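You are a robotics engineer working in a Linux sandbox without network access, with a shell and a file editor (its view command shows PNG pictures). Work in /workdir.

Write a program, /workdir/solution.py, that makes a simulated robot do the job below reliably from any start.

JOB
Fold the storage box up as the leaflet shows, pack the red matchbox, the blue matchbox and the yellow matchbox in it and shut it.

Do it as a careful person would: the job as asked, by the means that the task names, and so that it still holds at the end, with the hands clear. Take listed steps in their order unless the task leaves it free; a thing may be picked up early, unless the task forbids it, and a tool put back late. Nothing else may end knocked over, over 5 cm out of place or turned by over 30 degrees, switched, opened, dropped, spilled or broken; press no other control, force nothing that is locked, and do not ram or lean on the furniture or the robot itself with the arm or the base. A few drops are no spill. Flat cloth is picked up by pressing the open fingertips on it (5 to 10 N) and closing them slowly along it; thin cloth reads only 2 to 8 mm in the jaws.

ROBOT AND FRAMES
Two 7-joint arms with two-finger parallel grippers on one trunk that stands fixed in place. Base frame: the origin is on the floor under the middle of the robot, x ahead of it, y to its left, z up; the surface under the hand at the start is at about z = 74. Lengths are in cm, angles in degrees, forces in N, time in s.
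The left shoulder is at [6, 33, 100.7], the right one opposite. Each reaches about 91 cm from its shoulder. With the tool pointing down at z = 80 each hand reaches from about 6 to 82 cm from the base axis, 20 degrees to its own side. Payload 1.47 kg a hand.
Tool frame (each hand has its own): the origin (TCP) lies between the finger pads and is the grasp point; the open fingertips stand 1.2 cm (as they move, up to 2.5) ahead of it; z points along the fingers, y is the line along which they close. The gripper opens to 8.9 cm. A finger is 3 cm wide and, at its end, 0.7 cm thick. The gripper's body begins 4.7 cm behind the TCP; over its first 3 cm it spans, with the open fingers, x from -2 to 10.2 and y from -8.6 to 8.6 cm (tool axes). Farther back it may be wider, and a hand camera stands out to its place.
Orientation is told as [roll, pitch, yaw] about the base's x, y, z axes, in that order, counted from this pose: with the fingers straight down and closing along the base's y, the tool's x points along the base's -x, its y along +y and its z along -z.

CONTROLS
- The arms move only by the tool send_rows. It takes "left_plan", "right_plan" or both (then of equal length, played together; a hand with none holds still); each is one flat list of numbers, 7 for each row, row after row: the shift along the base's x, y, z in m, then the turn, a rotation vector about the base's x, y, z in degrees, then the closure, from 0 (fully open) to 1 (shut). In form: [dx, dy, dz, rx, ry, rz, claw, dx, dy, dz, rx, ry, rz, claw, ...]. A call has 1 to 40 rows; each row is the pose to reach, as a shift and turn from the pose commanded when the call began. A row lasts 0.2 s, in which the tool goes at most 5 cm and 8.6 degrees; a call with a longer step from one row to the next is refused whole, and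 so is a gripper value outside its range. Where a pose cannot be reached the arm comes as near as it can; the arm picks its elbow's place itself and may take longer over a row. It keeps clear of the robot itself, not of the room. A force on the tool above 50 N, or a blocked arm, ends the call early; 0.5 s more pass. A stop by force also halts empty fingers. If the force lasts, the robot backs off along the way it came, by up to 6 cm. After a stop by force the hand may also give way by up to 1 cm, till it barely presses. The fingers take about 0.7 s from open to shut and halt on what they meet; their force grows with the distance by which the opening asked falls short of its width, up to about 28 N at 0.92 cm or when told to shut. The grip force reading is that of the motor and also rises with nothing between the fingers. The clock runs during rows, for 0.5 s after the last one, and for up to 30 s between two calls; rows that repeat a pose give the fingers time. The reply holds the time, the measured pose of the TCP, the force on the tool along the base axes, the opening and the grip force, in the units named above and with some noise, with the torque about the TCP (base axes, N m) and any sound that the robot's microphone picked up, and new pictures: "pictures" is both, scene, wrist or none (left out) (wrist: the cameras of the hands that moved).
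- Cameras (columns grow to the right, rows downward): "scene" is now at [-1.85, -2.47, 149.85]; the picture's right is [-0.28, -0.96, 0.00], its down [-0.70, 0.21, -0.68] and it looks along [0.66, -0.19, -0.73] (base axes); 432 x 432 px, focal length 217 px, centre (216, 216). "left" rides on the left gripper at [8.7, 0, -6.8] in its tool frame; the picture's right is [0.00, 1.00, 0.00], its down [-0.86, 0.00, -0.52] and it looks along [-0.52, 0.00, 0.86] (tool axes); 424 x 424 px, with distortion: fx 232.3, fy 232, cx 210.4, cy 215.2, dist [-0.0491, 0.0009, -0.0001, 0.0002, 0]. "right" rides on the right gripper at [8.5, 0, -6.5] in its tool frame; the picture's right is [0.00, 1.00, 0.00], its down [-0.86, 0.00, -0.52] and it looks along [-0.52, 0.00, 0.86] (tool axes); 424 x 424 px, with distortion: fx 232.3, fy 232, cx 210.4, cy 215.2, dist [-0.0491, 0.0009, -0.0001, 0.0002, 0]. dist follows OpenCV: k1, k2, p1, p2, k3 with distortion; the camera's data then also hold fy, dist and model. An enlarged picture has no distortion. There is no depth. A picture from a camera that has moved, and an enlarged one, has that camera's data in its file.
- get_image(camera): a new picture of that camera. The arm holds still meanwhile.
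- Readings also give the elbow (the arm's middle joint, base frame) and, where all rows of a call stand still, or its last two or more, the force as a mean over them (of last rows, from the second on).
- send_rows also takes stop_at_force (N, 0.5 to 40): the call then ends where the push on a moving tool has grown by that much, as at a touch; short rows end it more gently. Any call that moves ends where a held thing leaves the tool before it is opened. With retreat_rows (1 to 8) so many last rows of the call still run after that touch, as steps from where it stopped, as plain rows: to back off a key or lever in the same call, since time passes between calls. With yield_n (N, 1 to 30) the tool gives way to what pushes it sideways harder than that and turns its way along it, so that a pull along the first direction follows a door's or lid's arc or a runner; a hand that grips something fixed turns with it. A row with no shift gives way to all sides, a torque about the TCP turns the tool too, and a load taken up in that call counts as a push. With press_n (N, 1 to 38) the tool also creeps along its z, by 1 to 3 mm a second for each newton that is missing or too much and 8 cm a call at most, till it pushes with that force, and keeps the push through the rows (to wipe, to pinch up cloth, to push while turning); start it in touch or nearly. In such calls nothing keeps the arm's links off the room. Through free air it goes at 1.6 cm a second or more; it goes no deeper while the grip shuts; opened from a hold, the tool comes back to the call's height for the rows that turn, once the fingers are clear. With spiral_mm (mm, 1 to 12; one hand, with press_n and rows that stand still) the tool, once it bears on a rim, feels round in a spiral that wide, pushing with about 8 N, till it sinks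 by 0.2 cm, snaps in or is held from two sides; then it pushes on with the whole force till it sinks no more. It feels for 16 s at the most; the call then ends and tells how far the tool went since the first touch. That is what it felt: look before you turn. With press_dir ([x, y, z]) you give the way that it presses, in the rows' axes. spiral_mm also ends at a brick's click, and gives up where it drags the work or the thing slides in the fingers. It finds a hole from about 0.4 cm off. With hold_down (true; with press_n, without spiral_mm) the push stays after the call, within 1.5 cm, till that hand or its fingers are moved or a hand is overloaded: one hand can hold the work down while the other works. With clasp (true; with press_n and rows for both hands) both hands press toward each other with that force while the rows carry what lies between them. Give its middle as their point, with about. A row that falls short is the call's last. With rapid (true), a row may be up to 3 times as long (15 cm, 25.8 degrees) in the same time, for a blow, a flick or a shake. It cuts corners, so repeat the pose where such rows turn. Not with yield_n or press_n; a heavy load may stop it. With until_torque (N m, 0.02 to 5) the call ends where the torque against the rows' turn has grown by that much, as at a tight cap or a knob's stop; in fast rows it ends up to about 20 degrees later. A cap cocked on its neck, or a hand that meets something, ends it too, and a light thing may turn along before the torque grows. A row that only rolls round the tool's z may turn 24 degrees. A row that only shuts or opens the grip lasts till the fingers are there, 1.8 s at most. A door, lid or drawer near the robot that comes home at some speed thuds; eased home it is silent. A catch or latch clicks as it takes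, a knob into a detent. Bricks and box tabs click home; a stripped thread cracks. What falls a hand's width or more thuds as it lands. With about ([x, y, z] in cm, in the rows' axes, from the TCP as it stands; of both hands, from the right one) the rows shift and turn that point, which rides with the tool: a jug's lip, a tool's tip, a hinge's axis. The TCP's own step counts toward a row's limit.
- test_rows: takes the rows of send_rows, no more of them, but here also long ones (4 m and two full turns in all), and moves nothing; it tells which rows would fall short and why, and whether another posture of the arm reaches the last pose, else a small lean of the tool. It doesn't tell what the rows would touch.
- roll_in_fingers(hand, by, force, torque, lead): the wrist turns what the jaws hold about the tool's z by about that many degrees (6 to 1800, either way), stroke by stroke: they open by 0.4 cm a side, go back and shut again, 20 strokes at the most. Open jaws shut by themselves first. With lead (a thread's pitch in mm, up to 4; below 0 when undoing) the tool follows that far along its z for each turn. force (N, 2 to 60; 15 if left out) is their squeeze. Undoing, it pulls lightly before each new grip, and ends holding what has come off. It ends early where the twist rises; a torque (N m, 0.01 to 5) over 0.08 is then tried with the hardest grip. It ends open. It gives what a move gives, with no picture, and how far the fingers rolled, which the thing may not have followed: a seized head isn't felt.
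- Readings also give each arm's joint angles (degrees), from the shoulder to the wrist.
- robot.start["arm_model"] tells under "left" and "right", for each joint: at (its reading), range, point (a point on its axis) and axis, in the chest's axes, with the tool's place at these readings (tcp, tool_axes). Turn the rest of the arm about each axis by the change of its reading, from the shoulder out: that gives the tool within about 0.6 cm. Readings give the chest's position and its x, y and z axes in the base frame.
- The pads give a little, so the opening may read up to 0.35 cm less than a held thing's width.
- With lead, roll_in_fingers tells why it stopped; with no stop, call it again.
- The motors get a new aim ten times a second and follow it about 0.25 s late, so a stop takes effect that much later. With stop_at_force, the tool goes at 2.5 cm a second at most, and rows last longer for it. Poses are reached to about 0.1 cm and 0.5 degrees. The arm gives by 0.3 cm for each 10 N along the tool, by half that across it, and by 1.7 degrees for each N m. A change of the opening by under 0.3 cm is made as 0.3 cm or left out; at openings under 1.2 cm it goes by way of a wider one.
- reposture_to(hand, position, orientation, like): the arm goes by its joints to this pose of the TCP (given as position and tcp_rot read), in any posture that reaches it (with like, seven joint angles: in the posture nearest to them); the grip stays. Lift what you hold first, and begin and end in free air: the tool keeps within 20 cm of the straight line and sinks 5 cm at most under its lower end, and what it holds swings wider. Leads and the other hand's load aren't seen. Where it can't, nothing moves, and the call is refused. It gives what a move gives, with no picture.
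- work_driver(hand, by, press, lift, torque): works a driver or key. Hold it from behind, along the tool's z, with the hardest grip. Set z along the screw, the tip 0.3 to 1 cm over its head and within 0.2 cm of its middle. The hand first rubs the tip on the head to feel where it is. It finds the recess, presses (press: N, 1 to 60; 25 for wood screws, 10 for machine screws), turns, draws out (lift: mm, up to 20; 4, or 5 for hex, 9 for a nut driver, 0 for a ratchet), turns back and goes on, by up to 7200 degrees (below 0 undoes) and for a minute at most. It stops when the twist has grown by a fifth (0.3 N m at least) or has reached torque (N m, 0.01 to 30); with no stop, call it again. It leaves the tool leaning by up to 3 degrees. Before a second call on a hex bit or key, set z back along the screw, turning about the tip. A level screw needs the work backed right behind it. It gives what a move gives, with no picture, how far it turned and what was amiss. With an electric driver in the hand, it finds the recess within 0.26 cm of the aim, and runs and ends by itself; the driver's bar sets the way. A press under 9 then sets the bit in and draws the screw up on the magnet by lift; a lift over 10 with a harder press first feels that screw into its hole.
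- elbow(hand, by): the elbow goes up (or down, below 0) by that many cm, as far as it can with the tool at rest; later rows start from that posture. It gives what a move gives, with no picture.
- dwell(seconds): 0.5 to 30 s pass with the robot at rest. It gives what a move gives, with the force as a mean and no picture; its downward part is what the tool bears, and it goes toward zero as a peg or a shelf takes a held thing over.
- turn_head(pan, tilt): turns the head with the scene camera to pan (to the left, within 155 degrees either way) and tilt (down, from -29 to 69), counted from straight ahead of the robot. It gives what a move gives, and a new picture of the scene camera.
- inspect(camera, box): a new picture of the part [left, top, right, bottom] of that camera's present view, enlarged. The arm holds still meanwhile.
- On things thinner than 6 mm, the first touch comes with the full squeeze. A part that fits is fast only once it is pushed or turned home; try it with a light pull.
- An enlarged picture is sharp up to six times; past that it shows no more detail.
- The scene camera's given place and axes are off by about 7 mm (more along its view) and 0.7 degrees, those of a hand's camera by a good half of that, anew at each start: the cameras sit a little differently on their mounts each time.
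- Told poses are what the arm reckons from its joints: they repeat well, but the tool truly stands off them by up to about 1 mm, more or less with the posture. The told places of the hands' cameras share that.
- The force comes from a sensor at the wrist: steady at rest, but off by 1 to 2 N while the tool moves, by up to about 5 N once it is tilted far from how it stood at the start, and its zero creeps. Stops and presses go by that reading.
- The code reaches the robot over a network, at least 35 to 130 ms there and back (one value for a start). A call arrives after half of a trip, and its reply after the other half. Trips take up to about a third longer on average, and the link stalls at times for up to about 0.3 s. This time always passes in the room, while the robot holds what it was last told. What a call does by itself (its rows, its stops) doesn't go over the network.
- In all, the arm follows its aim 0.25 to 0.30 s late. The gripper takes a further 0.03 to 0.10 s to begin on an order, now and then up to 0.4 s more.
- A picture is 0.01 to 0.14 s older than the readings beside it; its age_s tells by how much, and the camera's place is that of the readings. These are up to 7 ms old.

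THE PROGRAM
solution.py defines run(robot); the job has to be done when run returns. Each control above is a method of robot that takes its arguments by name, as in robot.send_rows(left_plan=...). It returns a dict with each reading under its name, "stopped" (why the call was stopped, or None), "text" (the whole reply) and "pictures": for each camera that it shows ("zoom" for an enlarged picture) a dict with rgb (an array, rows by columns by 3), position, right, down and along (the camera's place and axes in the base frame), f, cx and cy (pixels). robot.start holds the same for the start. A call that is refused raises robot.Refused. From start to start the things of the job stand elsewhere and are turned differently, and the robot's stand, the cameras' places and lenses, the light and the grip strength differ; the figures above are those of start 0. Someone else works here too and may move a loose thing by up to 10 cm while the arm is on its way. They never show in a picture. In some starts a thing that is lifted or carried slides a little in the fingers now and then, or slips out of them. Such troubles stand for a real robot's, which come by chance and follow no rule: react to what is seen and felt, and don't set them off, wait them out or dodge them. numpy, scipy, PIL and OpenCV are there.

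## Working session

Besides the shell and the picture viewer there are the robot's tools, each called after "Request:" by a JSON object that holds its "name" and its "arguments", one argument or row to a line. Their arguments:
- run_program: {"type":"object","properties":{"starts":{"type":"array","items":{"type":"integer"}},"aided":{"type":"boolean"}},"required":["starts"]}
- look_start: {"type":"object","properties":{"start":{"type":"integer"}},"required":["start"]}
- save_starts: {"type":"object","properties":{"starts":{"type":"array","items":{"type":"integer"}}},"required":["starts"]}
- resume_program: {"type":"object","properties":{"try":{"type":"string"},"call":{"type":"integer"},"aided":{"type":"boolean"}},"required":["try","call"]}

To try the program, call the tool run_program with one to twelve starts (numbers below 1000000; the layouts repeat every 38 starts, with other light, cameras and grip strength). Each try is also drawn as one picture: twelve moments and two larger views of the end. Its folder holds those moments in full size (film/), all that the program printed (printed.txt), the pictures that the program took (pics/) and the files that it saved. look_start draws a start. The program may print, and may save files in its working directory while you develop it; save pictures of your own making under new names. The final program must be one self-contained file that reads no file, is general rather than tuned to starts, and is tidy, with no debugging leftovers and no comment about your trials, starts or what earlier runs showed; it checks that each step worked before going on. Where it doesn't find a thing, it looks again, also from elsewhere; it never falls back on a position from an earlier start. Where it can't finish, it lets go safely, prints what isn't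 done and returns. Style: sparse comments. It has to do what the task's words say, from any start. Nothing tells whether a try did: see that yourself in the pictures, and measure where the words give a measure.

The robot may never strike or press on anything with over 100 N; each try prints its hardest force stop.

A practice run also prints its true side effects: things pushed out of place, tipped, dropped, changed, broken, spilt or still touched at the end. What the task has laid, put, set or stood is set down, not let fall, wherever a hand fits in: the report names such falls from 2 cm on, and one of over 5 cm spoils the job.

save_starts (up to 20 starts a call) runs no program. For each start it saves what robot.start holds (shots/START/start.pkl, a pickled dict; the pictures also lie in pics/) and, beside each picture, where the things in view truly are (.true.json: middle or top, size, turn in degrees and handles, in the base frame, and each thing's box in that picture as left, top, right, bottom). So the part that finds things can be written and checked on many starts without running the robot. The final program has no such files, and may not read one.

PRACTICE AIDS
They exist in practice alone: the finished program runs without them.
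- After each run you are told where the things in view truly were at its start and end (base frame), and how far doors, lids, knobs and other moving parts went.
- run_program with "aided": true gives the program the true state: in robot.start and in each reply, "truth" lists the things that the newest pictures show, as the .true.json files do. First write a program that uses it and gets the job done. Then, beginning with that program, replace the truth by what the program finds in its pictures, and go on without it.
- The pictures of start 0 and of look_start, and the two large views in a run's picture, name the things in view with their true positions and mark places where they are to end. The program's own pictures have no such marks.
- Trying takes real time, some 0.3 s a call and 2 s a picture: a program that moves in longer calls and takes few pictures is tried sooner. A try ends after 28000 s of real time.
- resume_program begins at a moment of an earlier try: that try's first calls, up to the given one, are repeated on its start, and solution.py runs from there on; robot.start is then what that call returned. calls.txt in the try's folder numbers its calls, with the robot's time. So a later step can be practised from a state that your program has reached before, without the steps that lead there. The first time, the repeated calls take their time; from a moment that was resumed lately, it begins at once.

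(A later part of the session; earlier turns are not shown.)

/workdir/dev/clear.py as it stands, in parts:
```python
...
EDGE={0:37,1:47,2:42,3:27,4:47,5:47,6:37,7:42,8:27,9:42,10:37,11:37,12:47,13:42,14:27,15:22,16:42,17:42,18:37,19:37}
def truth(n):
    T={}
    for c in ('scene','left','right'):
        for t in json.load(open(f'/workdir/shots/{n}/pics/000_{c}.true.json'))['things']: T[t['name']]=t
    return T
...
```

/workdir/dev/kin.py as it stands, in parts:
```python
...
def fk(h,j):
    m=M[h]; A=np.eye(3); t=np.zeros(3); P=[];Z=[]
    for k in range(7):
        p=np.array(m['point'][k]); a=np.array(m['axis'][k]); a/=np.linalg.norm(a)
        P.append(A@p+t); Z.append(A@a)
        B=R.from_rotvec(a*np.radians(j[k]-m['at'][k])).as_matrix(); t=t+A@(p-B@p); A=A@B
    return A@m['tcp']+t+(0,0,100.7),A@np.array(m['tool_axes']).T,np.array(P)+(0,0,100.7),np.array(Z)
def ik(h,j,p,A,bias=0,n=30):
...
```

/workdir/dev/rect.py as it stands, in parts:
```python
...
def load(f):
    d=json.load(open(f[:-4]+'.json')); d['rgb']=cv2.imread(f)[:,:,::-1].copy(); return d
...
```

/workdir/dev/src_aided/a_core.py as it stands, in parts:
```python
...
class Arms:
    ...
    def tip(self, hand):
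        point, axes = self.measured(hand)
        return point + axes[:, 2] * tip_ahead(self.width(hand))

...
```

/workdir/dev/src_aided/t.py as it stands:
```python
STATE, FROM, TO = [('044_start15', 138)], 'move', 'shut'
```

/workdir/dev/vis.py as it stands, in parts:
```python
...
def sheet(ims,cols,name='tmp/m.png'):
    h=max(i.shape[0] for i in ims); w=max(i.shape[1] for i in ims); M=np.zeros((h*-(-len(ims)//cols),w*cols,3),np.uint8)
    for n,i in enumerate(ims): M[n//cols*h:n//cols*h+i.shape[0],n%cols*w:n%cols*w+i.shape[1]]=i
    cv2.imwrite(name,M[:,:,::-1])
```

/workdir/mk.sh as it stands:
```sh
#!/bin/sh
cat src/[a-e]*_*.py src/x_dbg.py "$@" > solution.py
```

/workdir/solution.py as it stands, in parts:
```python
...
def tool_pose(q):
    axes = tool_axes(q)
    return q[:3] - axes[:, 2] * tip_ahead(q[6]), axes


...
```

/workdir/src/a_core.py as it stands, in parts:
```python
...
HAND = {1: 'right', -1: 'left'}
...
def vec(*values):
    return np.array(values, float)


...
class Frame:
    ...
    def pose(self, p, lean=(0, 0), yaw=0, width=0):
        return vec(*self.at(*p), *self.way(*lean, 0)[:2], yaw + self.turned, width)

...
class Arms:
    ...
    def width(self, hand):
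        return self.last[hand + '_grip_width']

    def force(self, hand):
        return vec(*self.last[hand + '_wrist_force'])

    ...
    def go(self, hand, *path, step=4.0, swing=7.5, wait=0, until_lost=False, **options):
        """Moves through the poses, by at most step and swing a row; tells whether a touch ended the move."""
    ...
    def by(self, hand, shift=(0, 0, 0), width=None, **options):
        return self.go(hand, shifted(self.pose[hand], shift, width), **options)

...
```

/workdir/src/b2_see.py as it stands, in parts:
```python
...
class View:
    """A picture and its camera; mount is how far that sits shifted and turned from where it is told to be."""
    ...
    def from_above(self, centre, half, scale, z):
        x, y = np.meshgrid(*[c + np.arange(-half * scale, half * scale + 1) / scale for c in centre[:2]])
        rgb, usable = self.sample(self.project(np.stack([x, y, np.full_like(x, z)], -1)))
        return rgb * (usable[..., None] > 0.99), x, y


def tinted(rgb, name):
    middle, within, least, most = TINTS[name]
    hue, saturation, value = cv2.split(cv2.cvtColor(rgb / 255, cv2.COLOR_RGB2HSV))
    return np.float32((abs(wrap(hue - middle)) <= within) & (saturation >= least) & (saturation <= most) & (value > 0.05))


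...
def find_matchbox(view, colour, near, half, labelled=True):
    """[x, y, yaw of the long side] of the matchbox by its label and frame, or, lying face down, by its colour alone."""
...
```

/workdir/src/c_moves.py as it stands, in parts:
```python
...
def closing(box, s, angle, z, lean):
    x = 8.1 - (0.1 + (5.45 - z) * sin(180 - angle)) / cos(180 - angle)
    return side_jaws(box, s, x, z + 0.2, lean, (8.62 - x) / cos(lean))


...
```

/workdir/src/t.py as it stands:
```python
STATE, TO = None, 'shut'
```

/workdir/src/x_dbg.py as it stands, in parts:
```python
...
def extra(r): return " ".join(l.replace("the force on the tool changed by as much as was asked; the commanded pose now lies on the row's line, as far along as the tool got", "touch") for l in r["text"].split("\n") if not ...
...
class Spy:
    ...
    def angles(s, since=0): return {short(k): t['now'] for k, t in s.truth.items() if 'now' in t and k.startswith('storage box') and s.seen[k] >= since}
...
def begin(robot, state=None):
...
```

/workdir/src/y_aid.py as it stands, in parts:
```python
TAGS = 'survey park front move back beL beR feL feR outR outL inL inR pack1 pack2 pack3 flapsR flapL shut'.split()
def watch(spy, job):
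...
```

```bash
cd /workdir; cat > dev/inner.py <<'EOF'
import sys,re
for run in sys.argv[1:]:
    A={}; out=[]; on=False
    for line in open('runs/%s/trace.txt'%run):
        m=re.match(r'(\d+) (\w+) t\d+ ([lr]) tip\[(.*?)\] F\[(.*?)\] w(\S+) (.*)',line)
        if not m: continue
        A.update({k:v for k,v in re.findall(r'(\w+)=(-?[\d.]+)',m[7])})
        if m[2] not in('inL','inR') or m[3]!=m[2][2].lower(): continue
        S=m[2][2]; tip=[float(v) for v in m[4].split()]; F=[float(v) for v in m[5].split()]; w=float(m[6])
        if 6<abs(tip[0])<9.5 and tip[2]<7.2 and abs(tip[1]+.4)<1:
            out.append('%s/%s/%s w%.1f x%.1f f%.0f%s'%(A.get(S+'OW'),A.get(S+'WT'),A.get(S+'IW'),w,abs(tip[0]),F[0],' CLICK' if 'click' in line else '')); on=(m[1],m[2])
        elif on and abs(tip[0])>15: print(run,on,' | '.join(out)); out=[]; on=False
EOF
python3 dev/inner.py 057_start{15,8,0,6,19,9} 052_start4 056_start15; grep -h -o 'grasp_force.*' runs/057_start6/calls.txt | head -3; head -c 600 runs/057_start6/calls.txt
```

```text
057_start15 ('324', 'inL') 89/82/26 w3.0 x7.5 f-1 | 89/95/31 w3.8 x7.0 f-0 | 89/96/32 w3.5 x7.0 f-1 | 90/103/38 w2.6 x7.1 f-2 | 88/98/29 w4.1 x6.9 f0
057_start15 ('359', 'inL') 87/88/16 w3.2 x7.4 f0 | 90/101/32 w4.0 x7.1 f0 | 90/102/33 w3.9 x7.1 f-3 | 90/102/48 w3.2 x7.2 f-8 | 90/102/48 w3.0 x7.1 f0 | 88/99/30 w5.0 x7.2 f0
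057_start15 ('389', 'inR') 89/71/41 w2.8 x7.5 f-0 | 89/69/63 w3.6 x6.8 f-1 | 89/69/78 w3.0 x7.1 f-1 | 89/67/94 w2.0 x7.5 f0 | 89/66/105 w1.2 x7.9 f-1 | 90/66/114 w0.7 x8.3 f-2 | 90/66/114 w0.7 x8.3 f-4 | 90/60/105 w2.5 x8.3 f-1 | 51/37/67 w0.0 x8.2 f-0 | 48/40/75 w0.0 x8.4 f-1
057_start8 ('330', 'inL') 90/96/9 w3.0 x7.5 f-2 | 90/104/24 w3.7 x6.9 f-4 | 90/104/41 w3.0 x7.2 f-2 | 90/104/56 w2.0 x7.6 f-2 | 89/98/66 w1.7 x8.0 f-2 | 90/79/101 w0.7 x8.4 f-3 | 90/79/101 w0.7 x8.4 f-3 | 90/82/97 w2.5 x8.3 f-1 | 90/82/97 w0.0 x8.2 f-1 | 90/88/91 w0.0 x8.0 f-1 CLICK
057_start8 ('360', 'inR') 89/96/10 w2.9 x7.6 f0 | 90/104/24 w3.6 x6.8 f-1 | 90/104/40 w3.0 x7.1 f-1 | 90/104/54 w2.1 x7.5 f-1 | 89/99/65 w1.6 x7.9 f-4 | 89/76/104 w0.6 x8.3 f-0 | 89/79/101 w0.6 x8.3 f0 | 89/82/97 w2.5 x8.3 f-0 | 89/82/97 w0.0 x8.2 f0 | 89/88/91 w0.0 x8.2 f-0 CLICK
057_start0 ('331', 'inL') 89/95/8 w2.8 x7.5 f0 | 90/103/24 w3.8 x6.9 f0 | 90/103/40 w3.0 x7.1 f1 | 90/103/53 w2.1 x7.6 f0 | 89/100/63 w1.7 x8.0 f1 | 89/98/67 w1.6 x8.2 f2 | 89/75/106 w0.6 x8.4 f-1 | 89/83/96 w2.5 x8.4 f-0 | 89/83/96 w0.0 x8.2 f-0 | 90/89/91 w0.0 x8.0 f-1 CLICK
057_start0 ('367', 'inR') 90/94/10 w3.0 x7.6 f1 | 90/104/22 w3.8 x6.9 f2 | 90/104/38 w3.1 x7.2 f1 | 90/104/54 w2.1 x7.6 f3 | 90/101/62 w1.7 x7.9 f2 | 90/87/94 w0.6 x8.4 f3 | 90/87/94 w0.6 x8.4 f0 | 90/87/94 w0.6 x8.4 f0 | 90/87/92 w2.4 x8.4 f0 | 90/87/92 w0.0 x8.2 f0 | 90/88/91 w0.0 x8.2 f0 CLICK
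057_start6 ('342', 'inL') 88/95/10 w3.1 x7.4 f1 | 90/101/30 w3.8 x6.8 f0 | 90/102/43 w3.1 x7.0 f1 | 90/102/56 w2.1 x7.6 f1 | 90/100/64 w1.7 x7.9 f2 | 90/97/67 w1.6 x8.1 f4 | 90/97/68 w1.6 x8.1 f3 | 90/96/68 w2.5 x8.2 f0 | 47/66/41 w0.0 x8.2 f0 | 50/72/44 w0.0 x8.0 f1
057_start6 ('373', 'inR') 90/77/28 w3.0 x7.6 f2 | 90/77/28 w3.0 x7.6 f2 | 90/79/49 w3.7 x7.0 f2 | 90/81/64 w2.9 x7.3 f2 | 90/82/77 w2.0 x7.7 f3 | 90/80/88 w1.4 x8.0 f4 | 90/73/107 w0.7 x8.3 f6 | 90/73/107 w0.7 x8.3 f5 | 89/65/94 w2.5 x8.2 f-1 | 52/46/63 w0.0 x8.2 f-0 | 52/46/68 w0.0 x8.2 f-0
057_start6 ('402', 'inR') 90/46/56 w3.2 x7.5 f0 | 90/46/73 w4.3 x7.4 f8 | 90/46/92 w3.7 x8.0 f12 | 90/46/99 w3.5 x8.2 f11 | 90/46/105 w3.3 x8.4 f8 | 90/46/106 w3.3 x8.6 f6 | 90/46/106 w3.3 x8.6 f6 | 90/46/105 w3.3 x8.7 f6 | 52/46/63 w3.3 x8.2 f-0 | 49/46/63 w3.3 x8.2 f-0
057_start6 ('431', 'inR') 88/46/58 w3.3 x7.6 f-0 | 91/46/73 w4.1 x7.4 f8 | 91/46/93 w3.5 x7.9 f13 | 91/46/100 w3.3 x8.2 f10 | 91/46/100 w3.3 x8.3 f6 | 91/46/102 w3.3 x8.5 f4 | 91/46/102 w3.3 x8.6 f6 | 91/46/100 w3.3 x8.6 f7 | 52/46/63 w3.3 x8.2 f-0 | 48/46/63 w3.3 x8.2 f-0
057_start19 ('332', 'inL') 88/97/10 w2.9 x7.5 f-0 | 90/103/26 w3.6 x6.8 f1 | 90/103/42 w2.9 x7.1 f1 | 90/103/56 w2.0 x7.6 f1 | 89/99/65 w1.7 x8.0 f2 | 89/86/94 w0.7 x8.3 f0 | 89/86/94 w0.7 x8.3 f0 | 89/86/94 w0.7 x8.4 f0 | 89/86/94 w0.7 x8.3 f-0 | 89/86/92 w2.6 x8.3 f0 | 89/86/92 w0.0 x8.1 f0 | 90/89/91 w0.0 x8.0 f-1 CLICK
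057_start19 ('365', 'inR') 90/98/9 w2.8 x7.6 f3 | 90/104/23 w3.7 x6.9 f3 | 90/104/39 w3.0 x7.2 f2 | 90/104/54 w2.1 x7.6 f4 | 90/102/60 w1.8 x7.9 f3 | 89/100/64 w1.7 x8.1 f-0 | 89/100/64 w1.7 x8.1 f-2 | 89/100/60 w2.6 x8.1 f-1 | 42/69/38 w0.0 x8.2 f-0 | 42/73/47 w0.0 x8.3 f0
057_start19 ('394', 'inR') 87/83/34 w3.2 x7.5 f0 | 90/93/45 w4.1 x7.3 f8 | 90/102/58 w3.5 x7.9 f12 | 90/102/60 w3.6 x8.0 f6 | 90/102/60 w3.6 x8.1 f3 | 90/101/60 w3.7 x8.2 f-1 | 90/101/62 w3.7 x8.2 f-1 | 90/88/77 w3.5 x8.4 f2 | 41/64/44 w0.0 x8.2 f-0 | 39/68/54 w0.0 x8.3 f0
057_start9 ('321', 'inL') 90/88/18 w3.0 x7.5 f-1 | 90/99/28 w3.8 x6.8 f-0 | 90/102/44 w2.8 x7.1 f-1 | 90/102/59 w1.8 x7.6 f-2 | 90/99/64 w1.7 x8.0 f0 | 90/74/106 w0.6 x8.3 f-1 | 90/74/106 w0.6 x8.3 f-2 | 90/81/98 w2.5 x8.3 f0 | 90/81/98 w0.0 x8.1 f0 | 90/89/91 w0.0 x8.0 f0 CLICK
057_start9 ('351', 'inR') 90/95/9 w2.8 x7.6 f0 | 90/104/23 w3.6 x6.9 f1 | 90/104/41 w3.0 x7.2 f3 | 90/104/54 w2.1 x7.6 f2 | 89/100/64 w1.7 x7.9 f1 | 89/76/104 w0.6 x8.4 f2 | 90/76/104 w0.6 x8.4 f2 | 90/81/98 w2.5 x8.3 f-1 | 90/81/98 w0.0 x8.2 f-1 | 90/88/91 w0.0 x8.2 f-0 CLICK
052_start4 ('324', 'inL') 90/97/9 w3.0 x7.5 f0 | 90/103/25 w3.8 x6.8 f-0 | 90/103/41 w3.0 x7.1 f-1 | 90/103/55 w2.1 x7.6 f-0 | 90/99/65 w1.7 x7.9 f0 | 90/74/106 w0.7 x8.4 f-2 | 90/74/106 w0.7 x8.4 f-2 | 90/81/98 w2.5 x8.3 f0 | 90/81/98 w0.0 x8.2 f0 | 90/88/91 w0.0 x8.1 f-2 CLICK
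052_start4 ('351', 'inR') 90/96/8 w3.0 x7.4 f2 | 90/104/24 w3.8 x6.8 f2 | 90/104/40 w3.0 x7.1 f3 | 90/104/56 w2.0 x7.6 f3 | 89/98/67 w1.6 x7.8 f1 | 89/77/103 w0.7 x8.3 f1 | 89/81/99 w0.7 x8.4 f-0 | 89/83/96 w2.5 x8.4 f0 | 89/83/96 w0.0 x8.2 f0 | 89/88/91 w0.0 x8.2 f0 CLICK
056_start15 ('347', 'inL') 90/94/8 w3.0 x7.4 f-0 | 90/103/23 w3.8 x6.8 f-1 | 90/103/40 w3.0 x7.1 f-2 | 90/103/54 w2.0 x7.6 f-0 | 89/100/64 w1.7 x8.0 f0 | 89/74/106 w0.7 x8.3 f-2 | 89/76/104 w0.7 x8.3 f-2 | 89/81/99 w2.5 x8.3 f1 | 89/81/99 w0.0 x8.1 f0 | 89/89/90 w0.0 x8.0 f0 CLICK
056_start15 ('376', 'inR') 90/94/8 w2.9 x7.5 f-1 | 90/103/23 w3.8 x6.8 f-0 | 90/103/39 w2.9 x7.2 f1 | 90/103/51 w2.1 x7.4 f8 | 90/103/55 w1.9 x7.5 f9 | 90/102/59 w1.7 x7.5 f10 | 90/102/59 w1.7 x7.5 f11 | 90/99/49 w2.6 x7.2 f4 | 89/85/84 w0.8 x8.1 f-4 | 89/85/84 w0.8 x8.3 f1
1 1.2 s send_rows
2 3.0 s reposture_to
3 5.7 s send_rows
4 5.8 s get_image
5 11.3 s send_rows
6 11.4 s get_image
7 15.0 s send_rows
8 15.0 s get_image
9 18.0 s test_rows
10 18.1 s test_rows
11 18.1 s test_rows
12 21.5 s send_rows
13 21.6 s get_image
14 22.5 s send_rows
15 24.1 s send_rows
16 25.9 s send_rows
17 26.7 s send_rows
18 27.5 s send_rows
19 30.4 s send_rows
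20 33.5 s send_rows
21 35.1 s send_rows
22 36.2 s send_rows
23 36.3 s get_image
24 36.5 s test_rows
25 41.7 s send_rows
26 41.7 s get_image
27 42.6 s send_rows
28 44.2 s send_rows
29 46.0 s send_rows
30 47.0 s send_rows
31 48.5 s 
```

```bash
cd /workdir; grep -E '^[0-9]+ inR ' runs/057_start19/trace.txt | sed -n '9,16p' | cut -c1-120; ls runs/057_start6/state_* runs/057_start19/state_* | tr '\n' ' ' | sed 's#runs/057_##g'; echo; python3 - <<'EOF'
import pickle,numpy as np
np.set_printoptions(precision=0,suppress=True,linewidth=200)
for run,lo,hi in (('8',112,132),('19',268,275),('15',314,322)):
    print(run)
    for n,tag,h,j,e,tip,ax in pickle.load(open(f'/workdir/runs/057_start{run}/joints.pkl','rb')):
        if lo<=n<=hi: print(n,tag,h,np.array(j),'elbow',np.array(e),'tip',tip)
EOF
grep reposture runs/057_start8/trace.txt | head -8 | cut -c1-120
```

```text
353 inR t721 r tip[17.2 -0.3  3.4] F[ 0.  -0.4  0.1] w0.00 ROW=45 
354 inR t723 r tip[12.  -0.4  6.6] F[ 0.2 -0.4 -0.1] w4.25 RFE=89 ROW=80 RWT=3 RIW=2 RBE=88 
355 inR t727 r tip[ 7.6 -0.3  4.2] F[ 2.6 -0.3 -0.3] w2.81 RFE=90 ROW=90 RWT=98 RIW=9 RBE=90 
356 inR t729 r tip[ 6.9 -0.3  2.9] F[ 2.8 -0.1  3.2] w3.67 RWT=104 RIW=23 yaw=13 
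357 inR t731 r tip[ 7.2 -0.3  2.2] F[2.4 0.  3.1] w2.99 RIW=39 
358 inR t732 r tip[ 7.6 -0.3  2. ] F[3.7 0.3 4.1] w2.09 RIW=54 
359 inR t734 r tip[ 7.9 -0.4  2. ] F[2.7 1.2 1.7] w1.76 RWT=102 RIW=60 yaw=12 
360 inR t735 r tip[ 8.1 -0.4  2. ] F[-0.1  0.7  1.3] w1.69 ROW=89 RWT=100 RIW=64 
start19/state_0.pkl start19/state_108.pkl start19/state_150.pkl start19/state_174.pkl start19/state_202.pkl start19/state_223.pkl start19/state_241.pkl start19/state_260.pkl start19/state_301.pkl start19/state_344.pkl start19/state_403.pkl start19/state_425.pkl start19/state_443.pkl start19/state_47.pkl start19/state_8.pkl start19/state_96.pkl start6/state_0.pkl start6/state_125.pkl start6/state_139.pkl start6/state_179.pkl start6/state_203.pkl start6/state_229.pkl start6/state_250.pkl start6/state_270.pkl start6/state_289.pkl start6/state_313.pkl start6/state_351.pkl start6/state_440.pkl start6/state_462.pkl start6/state_484.pkl start6/state_506.pkl start6/state_567.pkl start6/state_8.pkl start6/state_80.pkl 
8
113 front right [-62. -49.  28. 156.  35.  86. 126.] elbow [ -1. -15. 123.] tip [ 28. -37.  91.]
114 move left [ 39. -32.  -1. 156.  22.  46. -21.] elbow [ -3.  40. 128.] tip [30.  7. 91.]
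115 move left [ 36. -38.  -0. 140.  18.  66. -14.] elbow [ -5.  41. 127.] tip [ 29.   7. 103.]
117 move left [ 36. -32.   3. 156.  24.  46. 111.] elbow [ -3.  39. 128.] tip [29.  7. 91.]
118 move left [ 42.  22.  22. 123. -13.  37. 161.] elbow [ 16.  21. 126.] tip [ 28. -11.  76.]
119 move left [ 41.  22.  22. 123. -13.  37. 160.] elbow [ 17.  21. 126.] tip [ 29. -11.  76.]
120 move left [ 66.  53.   5.  67.  -4.  60. 175.] elbow [ 16.   8. 114.] tip [ 30. -30.  76.]
121 move left [ 66.  54.   5.  67.  -4.  60. 175.] elbow [ 16.   8. 114.] tip [ 30. -30.  76.]
122 move left [ 66.  53.   5.  67.  -4.  60. 175.] elbow [ 16.   8. 114.] tip [ 30. -30.  76.]
123 move left [ 66.  53.   5.  67.  -4.  60. 175.] elbow [ 16.   8. 114.] tip [ 30. -30.  76.]
124 move left [ 66.  53.   5.  67.  -4.  60. 175.] elbow [ 17.   8. 114.] tip [ 30. -30.  76.]
125 move left [ 62.  -6.   3. 136.   8.  30. 163.] elbow [  7.  31. 130.] tip [ 26. -13.  91.]
126 move right [-76.   0.  33. 121.  11.  76. 133.] elbow [ 10. -37. 130.] tip [ 37. -55.  91.]
127 move right [-55. -49.  41. 140.  33.  80. 135.] elbow [ -2. -15. 123.] tip [ 38. -32.  99.]
129 move right [-73.  -0.  31. 122.  11.  76. 118.] elbow [ 10. -37. 130.] tip [ 37. -55.  91.]
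130 back right [-73.  -0.  31. 122.  11.  76. 118.] elbow [ 10. -36. 130.] tip [ 37. -55.  91.]
131 back right [-70.  -1.  27. 122.  12.  76.  29.] elbow [ 10. -36. 130.] tip [ 37. -55.  91.]
132 back right [-57. -26.  58. 168.  42.  34.  37.] elbow [  4. -22. 128.] tip [ 32. -38.  76.]
19
268 outL right [-43.  -4.  43. 156.   6.  27.  72.] elbow [ 10. -32. 130.] tip [ 40. -34.  76.]
269 outL right [-43.  -4.  36. 153.  26.  34.  47.] elbow [ 10. -32. 130.] tip [ 40. -34.  77.]
270 outL left [ 156.  -36. -113.  150.    3.  -20. -141.] elbow [ 25.  36. 123.] tip [38. -7. 81.]
271 outL left [ 175.  -49. -125.  139.   11.  -27. -152.] elbow [ 30.  31. 118.] tip [ 39. -12.  75.]
272 outL right [-42.  -5.  42. 158.   9.  25.  68.] elbow [  9. -31. 130.] tip [ 40. -34.  76.]
273 outL left [ 175.  -53. -113.  136.   38.  -38. -175.] elbow [ 31.  30. 117.] tip [ 40. -13.  78.]
274 outL right [-42.  -5.  42. 158.  10.  24.  68.] elbow [  9. -31. 130.] tip [ 40. -34.  76.]
275 outL right [-38. -24.  37. 153.  21.  47.  59.] elbow [  1. -25. 129.] tip [ 39. -34.  85.]
15
315 inL left [ 63.  -5.   6. 135.  -1.  29. -86.] elbow [  7.  30. 130.] tip [ 24. -14.  91.]
316 inL left [  55.   22.    8.  127. -152.   15.   57.] elbow [ 14.  20. 126.] tip [ 30. -17.  77.]
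317 inL left [  60.   24.    2.  116. -139.    7.   45.] elbow [ 14.  18. 125.] tip [ 32. -22.  81.]
318 inL left [  99.   51.  -53.   94. -106.  -28.   36.] elbow [  6.   8. 117.] tip [ 33. -26.  78.]
319 inL left [  79.   83.  -74.   28. -111.  -71.   77.] elbow [ 16.   5. 103.] tip [ 34. -26.  77.]
320 inL left [  78.   83.  -75.   26. -111.  -72.   78.] elbow [ 17.   5. 103.] tip [ 34. -26.  77.]
321 inL left [  78.   83.  -74.   26. -111.  -72.   78.] elbow [ 17.   5. 103.] tip [ 34. -26.  77.]
322 inL right [-34.   7.  16. 123.  19.  70.  39.] elbow [ 14. -37. 129.] tip [ 45. -38.  86.]
2 survey t3 reposture left [48.6, -38.2, -15.0, 129.6, -9.0, 87.6, -142.8] 
93 front t179 reposture left [35.9, -40.0, 1.7, 141.7, 18.4, 66.8, 121.7] 
106 front t217 reposture left [37.4, -39.9, 0.6, 141.7, 17.5, 66.6, -12.5] 
116 move t234 reposture left [33.2, -37.9, 2.4, 140.3, 19.6, 67.2, 117.9] 
182 beL t376 reposture left [63.8, -12.3, 1.9, 122.5, 3.5, 50.2, -99.2] 
200 beR t416 reposture left [46.5, -13.1, 18.2, 122.4, 8.5, 50.6, 167.7] 
222 feL t462 reposture left [62.1, -12.3, 4.4, 122.4, 3.7, 50.2, -98.0] 
235 feL t489 reposture left [57.4, -12.4, 8.8, 122.4, 5.0, 50.1, 18.7] 
```

```bash
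cd /workdir; cat dev/kin.py; echo ---; cat dev/dry3.py | head -50; echo ---; cat dev/clear.py | head -60
```

```text
import sys; sys.path.insert(0,'dev'); sys.path.insert(0,'.')
import pickle,numpy as np
from scipy.spatial.transform import Rotation as R
np.set_printoptions(precision=1,suppress=True,linewidth=200)
M=pickle.load(open('/workdir/shots/15/start.pkl','rb'))['arm_model']
def fk(h,j):
    m=M[h]; A=np.eye(3); t=np.zeros(3); P=[];Z=[]
    for k in range(7):
        p=np.array(m['point'][k]); a=np.array(m['axis'][k]); a/=np.linalg.norm(a)
        P.append(A@p+t); Z.append(A@a)
        B=R.from_rotvec(a*np.radians(j[k]-m['at'][k])).as_matrix(); t=t+A@(p-B@p); A=A@B
    return A@m['tcp']+t+(0,0,100.7),A@np.array(m['tool_axes']).T,np.array(P)+(0,0,100.7),np.array(Z)
def ik(h,j,p,A,bias=0,n=30):
    j=np.array(j,float)
    for _ in range(n):
        q,B,P,Z=fk(h,j); e=np.r_[(p-q)/30,R.from_matrix(A@B.T).as_rotvec()]
        J=np.r_[np.cross(Z,q-P).T/30,Z.T]; Ji=J.T@np.linalg.inv(J@J.T+1e-4*np.eye(6))
        g=np.zeros(7); g[2]=-np.radians(j[2])*bias
        d=Ji@e+(np.eye(7)-Ji@J)@g; j+=np.degrees(d)*min(1,.3/max(abs(d).max(),1e-9))
        if abs(d).max()<1e-3: break
    return j,np.linalg.norm(e)
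if __name__=='__main__':
    print(M['right'])
    for n in range(20):
        d=pickle.load(open(f'shots/{n}/start.pkl','rb'))
        print(n,np.array(d['left_position']),np.array(d['left_joint angles']),np.array(d['right_position']),np.array(d['right_joint angles']))
---
from dry2 import *
for edge,sh in ((22,0),(22,5),(27,0),(27,5),(32,0),(37,0),(37,5),(42,0),(47,0),(47,5)):
    j.mat=SimpleNamespace(edge=edge,left=sh-4.7); S.plan(None,j); w=j.work
    for k,D in DD.items(): print(edge,sh,k,'%.1f %.1f %.0f'%(*w.origin[:2],w.turned),fmt(ev(D,*w.origin[:2],w.turned+3*(k=='W2'),edge,sh)))
---
import json,numpy as np,sys
from scipy.spatial.transform import Rotation as Rot
DOWN=np.diag([-1.,1,-1])
def turn(v): return Rot.from_rotvec(np.radians(v)).as_matrix()
def axes(q): return turn([-q[4],q[3],0])@turn([0,0,q[5]])@DOWN
def box(x,y,d,n=3): return np.array([(a,b,-c) for a in np.linspace(*x,n) for b in np.linspace(*y,n) for c in np.linspace(*d,n)])
def hull(w):
    P=[]
    for s in (1,-1):
        P+=[box((-1.55,1.55),(s*w/2,s*(w/2+.6)),(0,3.7)),box((-1,1),(s*w/2,s*(w/2+1.4)),(.9,4.4))]
        e=5.3+.37*w
        P+=[np.array([(x,s*(w/2+1.3+(e-w/2-1.3)*f),-(4.2+1.8*f)) for x in(-1.5,1.5) for f in np.linspace(0,1,5)]),box((-1.5,1.5),(s*5,s*e),(6,8))]
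    P+=[box((-2,3.6),(-5,5),(6.9,17),6),box((3,10.9),(-2.2,2.2),(7.8,12.5),4),box((-5.5,-2),(-2.5,2.5),(10.3,14.5))]
    P+=[np.array([(4.6*np.cos(a),4.6*np.sin(a),-d) for a in np.linspace(0,6.28,13) for d in np.linspace(17,32,8)])]
    return np.concatenate(P)
def sdbox(P,c,h):
    d=abs(P-c)-h; return np.linalg.norm(np.maximum(d,0),axis=1)+np.minimum(d.max(1),0)
def sdcyl(P,c,r,z):
    d=np.stack([np.linalg.norm(P[:,:2]-c,axis=1)-r,P[:,2]-z],1); return np.linalg.norm(np.maximum(d,0),axis=1)+np.minimum(d.max(1),0)
def clearance(q,edge,sh,H=None):
    P=q[:3]+(hull(q[6]) if H is None else H)@axes(q).T
    o=np.array([edge,sh,0])
    D={'pot':sdcyl(P,o[:2]+(21.5,1.5),3.2,80.6),'brush':sdcyl(P,o[:2]+(22.9,1.5),1.2,92),'ydr':sdbox(P,o+(14,10.5,79.2),np.array([2.75,3.95,5.15])),'rdr':sdbox(P,o+(27.5,10,79.2),np.array([3.95,2.75,5.15]))}
    k=min(D,key=lambda k:D[k].min()); return D[k].min(),k
def stretch(q,side=-1):
    z=axes(q)[:,2]; v=q[:3]-26.9*z-(6,33*side,100.7); a=v@z
    return np.hypot(a,np.linalg.norm(v-a*z)-7.6)
EDGE={0:37,1:47,2:42,3:27,4:47,5:47,6:37,7:42,8:27,9:42,10:37,11:37,12:47,13:42,14:27,15:22,16:42,17:42,18:37,19:37}
def truth(n):
    T={}
    for c in ('scene','left','right'):
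        for t in json.load(open(f'/workdir/shots/{n}/pics/000_{c}.true.json'))['things']: T[t['name']]=t
    return T
if __name__=='__main__':
  for n in range(20):
    T=truth(n); g=T.get('glue pot'); 
    if not g: print(n,[ (k,t['centre']) for k,t in T.items() if 'stor' not in k and 'match' not in k]); continue
    edge,sh=g['centre'][0]-21.5,g['centre'][1]-1.5
    out=''
    for k in ('red','yellow'):
        t=T[k+' matchbox']; C=[]
        for j in range(4):
            yaw=(t['yaw']+90*j+20)%360-20; w=(3.8,5.4)[j%2]+1.6
            for lam in range(-30,41,5):
                u=np.array([np.cos(np.radians(yaw)),np.sin(np.radians(yaw))])
                q=np.array([*t['centre'][:2],74.3+1.55*abs(np.sin(np.radians(lam))),*(lam*u),yaw,w])
                if stretch(q)>64 or yaw>310: continue
                P=q[:3]+hull(w)@axes(q).T; P=P[(P[:,2]<93)]
                over=np.maximum(P[:,1]-(sh-4),0).max()
                C.append((over+abs(lam)*.03,clearance(q,edge,sh),yaw,lam))
        if not C: out+=f' {k} NONE'; continue
        c=min(C); best=max(C,key=lambda c:c[1][0])
        out+=f' | {k[0]} {t["centre"][0]-edge:5.1f} {t["centre"][1]-sh:5.1f} clr {c[1][0]:5.1f} {c[1][1]:5s} yaw {c[2]:3.0f} lam {c[3]:3d} best {best[1][0]:4.1f}'
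    print(f'{n:2d}',edge,sh,out)
```

```bash
cd /workdir; cat > dev/sim.py <<'EOF'
from kin import *
import solution as S
def swivel(h,j):
    p,A,P,Z=fk(h,j); sh=np.array([6,33 if h=='left' else -33,100.7]); w=p-24.4*A[:,2]; u=(w-sh)/np.linalg.norm(w-sh)
    e=P[3]-Z[3]*((P[3]-sh)@Z[3])-sh; e-=u*(e@u); up=np.array([0,0,1.])-u*u[2]; up/=np.linalg.norm(up)
    return np.degrees(np.arctan2(e@np.cross(up,u),e@up))
if __name__=='__main__':
  for run in sys.argv[2:]:
    J={n:(tag,h,np.array(j)) for n,tag,h,j,*_ in pickle.load(open(f'runs/{run}/joints.pkl','rb'))}
    Q={}
    for n,tag,h,q in pickle.load(open(f'runs/{run}/poses.pkl','rb')): Q.setdefault(n,[]).append(q)
    prev=None
    for n,(tag,h,j) in J.items():
        if h!='left': continue
        if tag in sys.argv[1].split(',') and prev is not None:
            k=prev; lo=999
            for q in Q.get(n,[]): k,e=ik(h,k,*S.tool_pose(q)); lo=min(lo,k[5])
            if abs(j-prev).max()>12: print(run[4:],n,tag,j.round(),'sw%.0f'%swivel(h,j),'min-norm err',(k-j).round() if abs(k-j).max()>6 else 'ok','J6min %.0f'%lo)
        prev=j
EOF
python3 dev/sim.py inL,outL 057_start8 057_start19 057_start9 2>&1 | sed 's/\. /  /g; s/  */ /g'
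```

```text
start8 282 outL [ 82 -13 -15 123 -2 50 175.] sw4 min-norm err [-3 0 3 -0 1 -0 90.] J6min 37
start8 284 outL [ 63 -6 4 136 5 30 -100.] sw-0 min-norm err [ 10 0 -10 0 -2 -0 361.] J6min 30
start8 290 outL [ -5 37 74 154 32 -38 -149.] sw33 min-norm err [ 83 -29 -86 -16 114 50 -93.] J6min 2
start8 291 outL [ 11 51 58 141 27 -43 -152.] sw38 min-norm err ok J6min -49
start8 293 outL [ 36 42 42 122 44 -36 -152.] sw21 min-norm err [-6 5 8 -2 3 -4 -8.] J6min -48
start8 294 outL [ 17 31 55 149 33 -42 -139.] sw22 min-norm err ok J6min -43
start8 297 outL [ 75 -6 -8 136 2 29 -95.] sw1 min-norm err [-39 -1 39 -0 8 1 -6.] J6min -23
start8 303 inL [ 74 -13 -6 123 0 50 -93.] sw2 min-norm err [ 11 -1 -11 -0 -3 0 -90.] J6min 36
start8 305 inL [ 45 -6 22 136 8 30 168.] sw-2 min-norm err [ 40 0 -40 0 -8 -0 -354.] J6min 29
start8 306 inL [ 73 55 -5 65 5 60 175.] sw-5 min-norm err [-14 1 24 -0 -23 1 10.] J6min 34
start8 314 inL [ 74 -5 -7 136 3 29 173.] sw1 min-norm err ok J6min 29
start8 315 inL [ 72 -13 -4 123 1 50 174.] sw1 min-norm err [-7 0 7 0 2 0 88.] J6min 36
start8 317 inL [ 64 -5 3 136 4 30 -98.] sw-0 min-norm err [ -2 0 2 -0 1 0 359.] J6min 30
start8 318 inL [ 83 30 -21 144 -8 -38 -82.] sw-9 min-norm err [-12 -1 14 0 8 -0 -11.] J6min -38
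start8 320 inL [ 75 33 -12 120 -13 -8 -80.] sw-5 min-norm err ok J6min -27
start8 321 inL [ 68 38 -2 99 -11 28 -86.] sw-0 min-norm err ok J6min -2
start8 335 inL [ 62 -5 5 136 4 29 -98.] sw-1 min-norm err ok J6min 30
start19 262 outL [ 49 -10 3 120 11 53 149.] sw-1 min-norm err [-6 -0 6 -0 1 0 89.] J6min 40
start19 264 outL [ 38 -4 16 133 16 33 -126.] sw-1 min-norm err [ 4 0 -4 0 -0 -0 360.] J6min 33
start19 270 outL [ 156 -36 -113 150 3 -20 -141.] sw32 min-norm err [-120 46 126 -14 111 39 -86.] J6min 13
start19 271 outL [ 175 -49 -125 139 11 -27 -152.] sw37 min-norm err ok J6min -28
start19 273 outL [ 175 -53 -113 136 38 -38 -175.] sw43 min-norm err [ 24 10 -23 -12 -10 11 23.] J6min -33
start19 277 outL [ 154 -30 -100 153 29 -27 -154.] sw28 min-norm err [ -0 -8 5 -3 16 -4 -18.] J6min -36
start19 278 outL [ 102 -5 -49 133 7 32 -116.] sw4 min-norm err ok J6min -10
start19 290 outL [ -18 38 66 145 10 -18 -147.] sw33 min-norm err [ 103 -21 -102 -12 102 46 -70.] J6min 19
start19 291 outL [ 1 49 51 134 9 -24 -148.] sw35 min-norm err ok J6min -26
start19 293 outL [ 26 43 38 118 27 -22 -149.] sw21 min-norm err ok J6min -30
start19 294 outL [ -1 35 55 141 17 -28 -146.] sw26 min-norm err ok J6min -28
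start19 297 outL [ 17 2 37 128 12 32 -119.] sw1 min-norm err ok J6min -12
start19 303 inL [ 17 -5 36 113 14 53 -118.] sw-4 min-norm err [ 3 0 -3 -0 -1 -0 -93.] J6min 40
start19 305 inL [ 36 3 19 126 12 34 149.] sw0 min-norm err [ -14 0 14 0 -2 -1 -359.] J6min 33
start19 306 inL [ 58 65 11 46 -11 69 169.] sw12 min-norm err ok J6min 37
start19 314 inL [ 38 3 17 126 12 34 148.] sw0 min-norm err ok J6min 33
start19 315 inL [ 37 -4 16 113 12 53 151.] sw-1 min-norm err [-2 -0 2 0 0 -0 89.] J6min 40
start19 317 inL [ 43 3 12 126 13 33 -122.] sw0 min-norm err [ -9 0 9 -0 -1 0 361.] J6min 33
start19 318 inL [ 6 48 56 132 31 -33 -162.] sw34 min-norm err [ 41 -19 -47 -17 115 42 -93.] J6min -6
start19 319 inL [ 21 39 43 123 32 -23 -153.] sw22 min-norm err [ -4 3 6 -2 9 -2 -11.] J6min -31
start19 320 inL [ 59 38 2 106 42 -0 -146.] sw-4 min-norm err ok J6min -22
start19 321 inL [ 78 47 -24 88 24 33 -121.] sw-21 min-norm err ok J6min 6
start19 337 inL [ 86 3 -31 126 17 34 -125.] sw-2 min-norm err ok J6min 34
start9 270 outL [ 34 -6 11 114 15 56 139.] sw-1 min-norm err [-3 -0 3 0 0 -0 89.] J6min 42
start9 272 outL [ 43 1 3 128 18 36 -136.] sw-0 min-norm err [-13 -0 13 0 -0 -0 360.] J6min 36
start9 278 outL [ -29 40 62 143 -20 -10 -131.] sw37 min-norm err [ 63 -26 -55 -10 119 35 -89.] J6min 20
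start9 279 outL [ -8 48 46 133 -17 -17 -132.] sw36 min-norm err ok J6min -17
start9 281 outL [ 17 42 33 121 -3 -19 -127.] sw22 min-norm err ok J6min -24
start9 282 outL [ -10 34 49 142 -10 -22 -129.] sw26 min-norm err ok J6min -22
start9 285 outL [ -41 11 88 129 -0 33 -119.] sw11 min-norm err ok J6min -8
start9 286 outL [ -62 17 114 116 -8 53 -111.] sw18 min-norm err [-20 -8 17 -0 12 0 112.] J6min 41
start9 288 outL [ 33 1 13 128 18 36 -11.] sw-0 min-norm err [-113 -2 113 0 2 0 -2.] J6min 36
start9 294 inL [ 32 -6 13 115 15 55 -6.] sw-2 min-norm err [ -7 -0 6 -0 1 0 145.] J6min 42
start9 296 inL [ 31 1 16 128 18 36 135.] sw-0 min-norm err ok J6min 36
start9 297 inL [ 52 56 10 63 -9 62 163.] sw9 min-norm err ok J6min 38
start9 305 inL [ 32 1 14 128 18 35 135.] sw-0 min-norm err ok J6min 36
start9 306 inL [ 31 -6 14 115 15 55 140.] sw-2 min-norm err [-4 -0 4 -0 1 0 90.] J6min 42
start9 308 inL [ 36 1 11 128 18 36 -135.] sw-0 min-norm err [ -8 -0 8 0 -0 -0 360.] J6min 36
start9 309 inL [ -8 47 58 134 24 -26 -165.] sw36 min-norm err [ 40 -20 -42 -15 106 38 -83.] J6min 9
start9 310 inL [ 6 40 48 127 20 -19 -152.] sw26 min-norm err [ -2 2 5 -1 11 -1 -12.] J6min -25
start9 311 inL [ 39 36 17 112 29 -3 -146.] sw6 min-norm err ok J6min -19
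start9 312 inL [ 66 42 -14 94 16 28 -125.] sw-12 min-norm err ok J6min 3
start9 326 inL [ 65 1 -18 128 18 36 -135.] sw-1 min-norm err ok J6min 36
```

```bash
cd /workdir; cat >> src/x_dbg.py <<'EOF'
def midway(robot, runs):
    """Resumes inside a step: runs = [(folder, call)]."""
    def last(run, call):
        J = [j for j in pickle.load(open('/workdir/runs/%s/joints.pkl' % run, 'rb')) if j[0] <= call and j[2] == 'right']
        return norm(vec(*J[-1][3]) - robot.start['right_joint angles'])
    run, call = min(runs, key=lambda r: last(*r))
    n = max(k for k in (int(f[6:-4]) for f in os.listdir('/workdir/runs/' + run) if f.startswith('state_')) if k <= call)
    spy, job = begin(robot, (run, n)); spy.n = call; spy.tag = TAGS[spy.step]
    for k, tag, hand, q in pickle.load(open('/workdir/runs/%s/poses.pkl' % run, 'rb')):
        if k <= call: job.arms.pose[hand] = q
    watch(spy, job)
    return spy, job
EOF
cat > src/t2.py <<'EOF'
def run(robot):
    spy, job = midway(robot, [('057_start6', 333), ('057_start19', 356)])
    s = -1 if spy.tag == 'inL' else 1
    arms, box, hand = job.arms, job.box, HAND[s]; S = hand[0].upper()
    def say(t): A = spy.angles(); print(t, A[S + 'OW'], A[S + 'WT'], A[S + 'IW'], 'w', arms.width(hand), (arms.force(hand) @ box.axes).round(1), extra(arms.last)[-20:])
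    say('start')
    for angle, z, lean in ((145, 2.0, 8), (155, 1.3, 4), (163, 1.0, 2), (168, 1.0, 2), (172, 1.0, 2), (180, 1.0, 2)):
        arms.go(hand, closing(box, s, angle, z, lean), step=0.4, swing=4, wait=2); say(angle)
    arms.by(hand, width=0, wait=5); say('shut')
    arms.by(hand, width=2.5, wait=3); say('open')
EOF
./mk.sh src/y_aid.py src/t2.py
```

```text
(no output)
```

Request:
{"name": "resume_program", "arguments": {
  "try": "057_start6",
  "call": 333,
  "aided": true
}}

```text
start 6: the program ran to its end; ended at 703 s after 9 calls; force stops 0; side effects: keepsake lid is still touched; keepsake right dust is still touched; picture: runs/058_start6/film.png
truly, at the start (base frame, cm): storage box middle [51.4, -25.6, 74.1], turned -118.0 degrees; red matchbox middle [49.8, -3.8, 74.8], turned -103.0 degrees; storage box inside top [51.8, -25.8, 74.2], turned -118.0 degrees; blue matchbox middle [66.1, -47.9, 74.8], turned -98.0 degrees; yellow matchbox middle [65.4, -2.7, 74.8], turned -151.0 degrees; short paste brush middle [59.4, 6.5, 83.6], turned -90.0 degrees; yellow little drawer middle [51.0, 15.5, 79.2], turned 0.0 degrees; glue pot middle [58.5, 6.5, 77.3], turned -90.0 degrees; storage box left front ear middle [49.4, -12.5, 74.1], turned to -0.0 degrees (shut 90.0, open 0.0); storage box left inner wall middle [59.4, -10.5, 74.1], turned to 0.0 degrees (shut 90.0, open 0.0); storage box left wall top middle [58.1, -13.0, 74.1], turned to 0.0 degrees (shut 90.0, open 0.0); storage box left outer wall middle [56.7, -15.6, 74.1], turned to -0.0 degrees (shut 90.0, open 0.0); red little drawer middle [64.5, 15.0, 79.2], turned -86.0 degrees; storage box front wall middle [44.4, -21.9, 74.1], turned to 0.0 degrees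 (shut 90.0, open 0.0); storage box right inner wall middle [43.5, -40.8, 74.1], turned to 0.0 degrees (shut 90.0, open 0.0); storage box right wall top middle [44.8, -38.2, 74.1], turned to 0.0 degrees (shut 90.0, open 0.0)
truly, at the end (base frame, cm): storage box middle [44.0, -30.0, 74.2], turned -79.0 degrees; red matchbox middle [48.7, -66.7, 74.8], turned 180.0 degrees; storage box inside top [44.4, -29.9, 74.3], turned -79.0 degrees; blue matchbox middle [56.6, -66.7, 74.8], turned -180.0 degrees; yellow matchbox middle [40.9, -66.6, 74.8], turned 180.0 degrees; storage box left inner wall middle [42.5, -22.0, 77.0], turned to 92.4 degrees (shut 90.0, open 0.0); storage box left outer wall middle [42.4, -21.6, 76.9], turned to 89.5 degrees (shut 90.0, open 0.0); storage box left wall top middle [42.4, -21.8, 79.6], turned to 88.1 degrees (shut 90.0, open 0.0); storage box left front ear middle [39.3, -22.4, 76.9], turned to 89.4 degrees (shut 90.0, open 0.0); storage box right lid wing middle [51.3, -38.6, 84.9], turned to 0.0 degrees (shut 90.0, open 0.0); storage box left back ear middle [45.5, -21.2, 76.9], turned to 89.4 degrees (shut 90.0, open 0.0); storage box tuck flap middle [49.6, -29.1, 92.4], turned to 0.3 degrees (shut 90.0, open 0.0); storage box front wall middle [38.6, -31.0, 76.8], turned to 86.8 degrees (shut 90.0, open 0.0); storage box lid middle [49.5, -29.0, 84.8], turned to 2.4 degrees (shut 90.0, open 0.0); storage box left lid wing middle [47.7, -19.5, 85.0], turned to -0.8 degrees (shut 90.0, open 0.0); storage box back wall middle [49.4, -29.0, 76.9], turned to 87.3 degrees (shut 90.0, open 0.0)
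truly, parts that move: storage box left front ear turns from 90 (shut) to 0 (open) degrees: -0 at the start, -9.2 to 162.5 on the way, 89.4 at the end; storage box left inner wall turns from 90 (shut) to 0 (open) degrees: 0 at the start, 0 to 93 on the way, 92.4 at the end; storage box left wall top turns from 90 (shut) to 0 (open) degrees: 0 at the start, -0.3 to 102.2 on the way, 88.1 at the end; storage box left outer wall turns from 90 (shut) to 0 (open) degrees: -0 at the start, -0 to 90.1 on the way, 89.5 at the end; storage box front wall turns from 90 (shut) to 0 (open) degrees: 0 at the start, 0 to 142.3 on the way, 86.8 at the end; storage box right inner wall turns from 90 (shut) to 0 (open) degrees: 0 at the start, 0 to 7.8 on the way, 1.2 at the end; storage box right wall top turns from 90 (shut) to 0 (open) degrees: 0 at the start, 0 to 8.5 on the way, 1.2 at the end; storage box right outer wall turns from 90 (shut) to 0 (open) degrees: -0 at the start, -0 to 90.4 on the way, 46.1 at the end
start 90.1 101.1 29.5 w 3.76 [ 0.5 -0.4  1.6] 
145 90.0 101.8 42.8 w 3.2 [0.7 0.2 1.2] 
155 90.0 102.2 53.2 w 2.6 [ 0.8 -0.1  0.9] 
163 90.0 102.0 60.0 w 2.07 [2.4 0.3 3. ] 
168 89.2 99.0 64.9 w 1.89 [3.2 0.6 2.5] 
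172 89.1 88.0 80.2 w 1.56 [3.  0.6 2.4] 
180 89.5 87.8 92.7 w 0.71 [ 1.5 -0.8  0.2] 
shut 89.5 88.1 92.4 w 0.71 [ 1.2 -0.9  0.1] 
open 89.5 88.1 92.4 w 2.52 [ 0.2 -0.2  0.6] heard: click, click
```

```bash
cd /workdir; cat >> dev/vis.py <<'EOF'
def load(f):
    l=pickle.load(open(f,'rb')); return l,View(l['pics'][0],l['mount'],l['gains'])
EOF
./mk.sh src/y_aid.py src/t.py; cat > tmp/c.py <<'EOF'
import sys; sys.path.insert(0,"dev")
from vis import *
ims=[]
for s in (3,12):
    F=sorted(glob.glob(f'runs/057_start{s}/look_*.pkl')); L,_=load(F[-1])
    for f in F[:5]:
        l,_=load(f); v=View(l['pics'][0],L['mount'],L['gains']); t=L['truth']['red matchbox']
        rgb,x,y=v.from_above(t['centre'],7,10,75.7); m=np.dstack([tinted(rgb,'red'),tinted(rgb,'pale'),0*x])*255
        ims.append(np.uint8(np.vstack([np.clip(rgb*1.3,0,255),m]))); print(s,f[-7:],find_matchbox(v,'red',t['centre'],4))
sheet(ims,10)
EOF
python3 tmp/c.py; python3 - <<'EOF'
import sys; sys.path.insert(0,'/workdir/dev')
import os; os.chdir('/workdir')
import clear
for n in range(20):
    T=clear.truth(n); e=clear.EDGE[n]; sh=T['glue pot']['centre'][1]-1.5 if 'glue pot' in T else 0
    print(n,e,sh,*['%s(%.0f,%.0f)'%(c[0],T[c+' matchbox']['centre'][0]-e,T[c+' matchbox']['centre'][1]-sh) for c in('red','yellow','blue') if c+' matchbox' in T],end=' | ')
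EOF
```

```text
3 004.pkl [ 69.53   0.78 147.  ]
3 006.pkl None
3 008.pkl [ 69.62   0.87 145.5 ]
3 010.pkl [ 69.62   0.95 145.5 ]
3 012.pkl [ 69.28   0.87 145.5 ]
12 004.pkl None
12 006.pkl None
12 008.pkl None
12 010.pkl None
12 012.pkl [ 82.77   0.48 117.  ]
0 37 0.0 r(22,-11) y(37,-4) b(29,-52) | 1 47 0.0 r(34,-13) y(32,2) b(20,-48) | 2 42 0 r(30,5) y(32,-5) b(27,-40) | 3 27 5.0 r(43,-4) y(35,-5) b(34,-52) | 4 47 0.0 r(31,-0) y(37,-7) b(19,-49) | 5 47 5.0 r(23,-8) y(30,-0) b(34,-47) | 6 37 5.0 r(13,-9) y(28,-8) b(29,-53) | 7 42 0 r(28,-7) y(35,3) b(20,-49) | 8 27 5.0 r(26,-10) y(29,1) b(34,-48) | 9 42 0 r(21,-13) y(32,-7) b(28,-46) | 10 37 5.0 r(30,-9) y(33,2) b(33,-46) | 11 37 5.0 r(34,-13) y(44,-2) b(34,-51) | 12 47 5.0 r(36,-4) y(15,-6) b(34,-52) | 13 42 5.0 r(39,-2) y(21,-7) b(23,-52) | 14 27 5.0 r(44,-2) y(30,-9) b(27,-43) | 15 22 0.0 r(34,-10) y(31,-1) b(20,-44) | 16 42 0.0 r(29,-9) y(29,-1) b(35,-43) | 17 42 0.0 r(24,-8) y(32,-10) b(31,-49) | 18 37 0 r(23,-12) y(29,-5) b(28,-58) | 19 37 0.0 r(18,-9) y(32,-8) b(34,-52) | 
```

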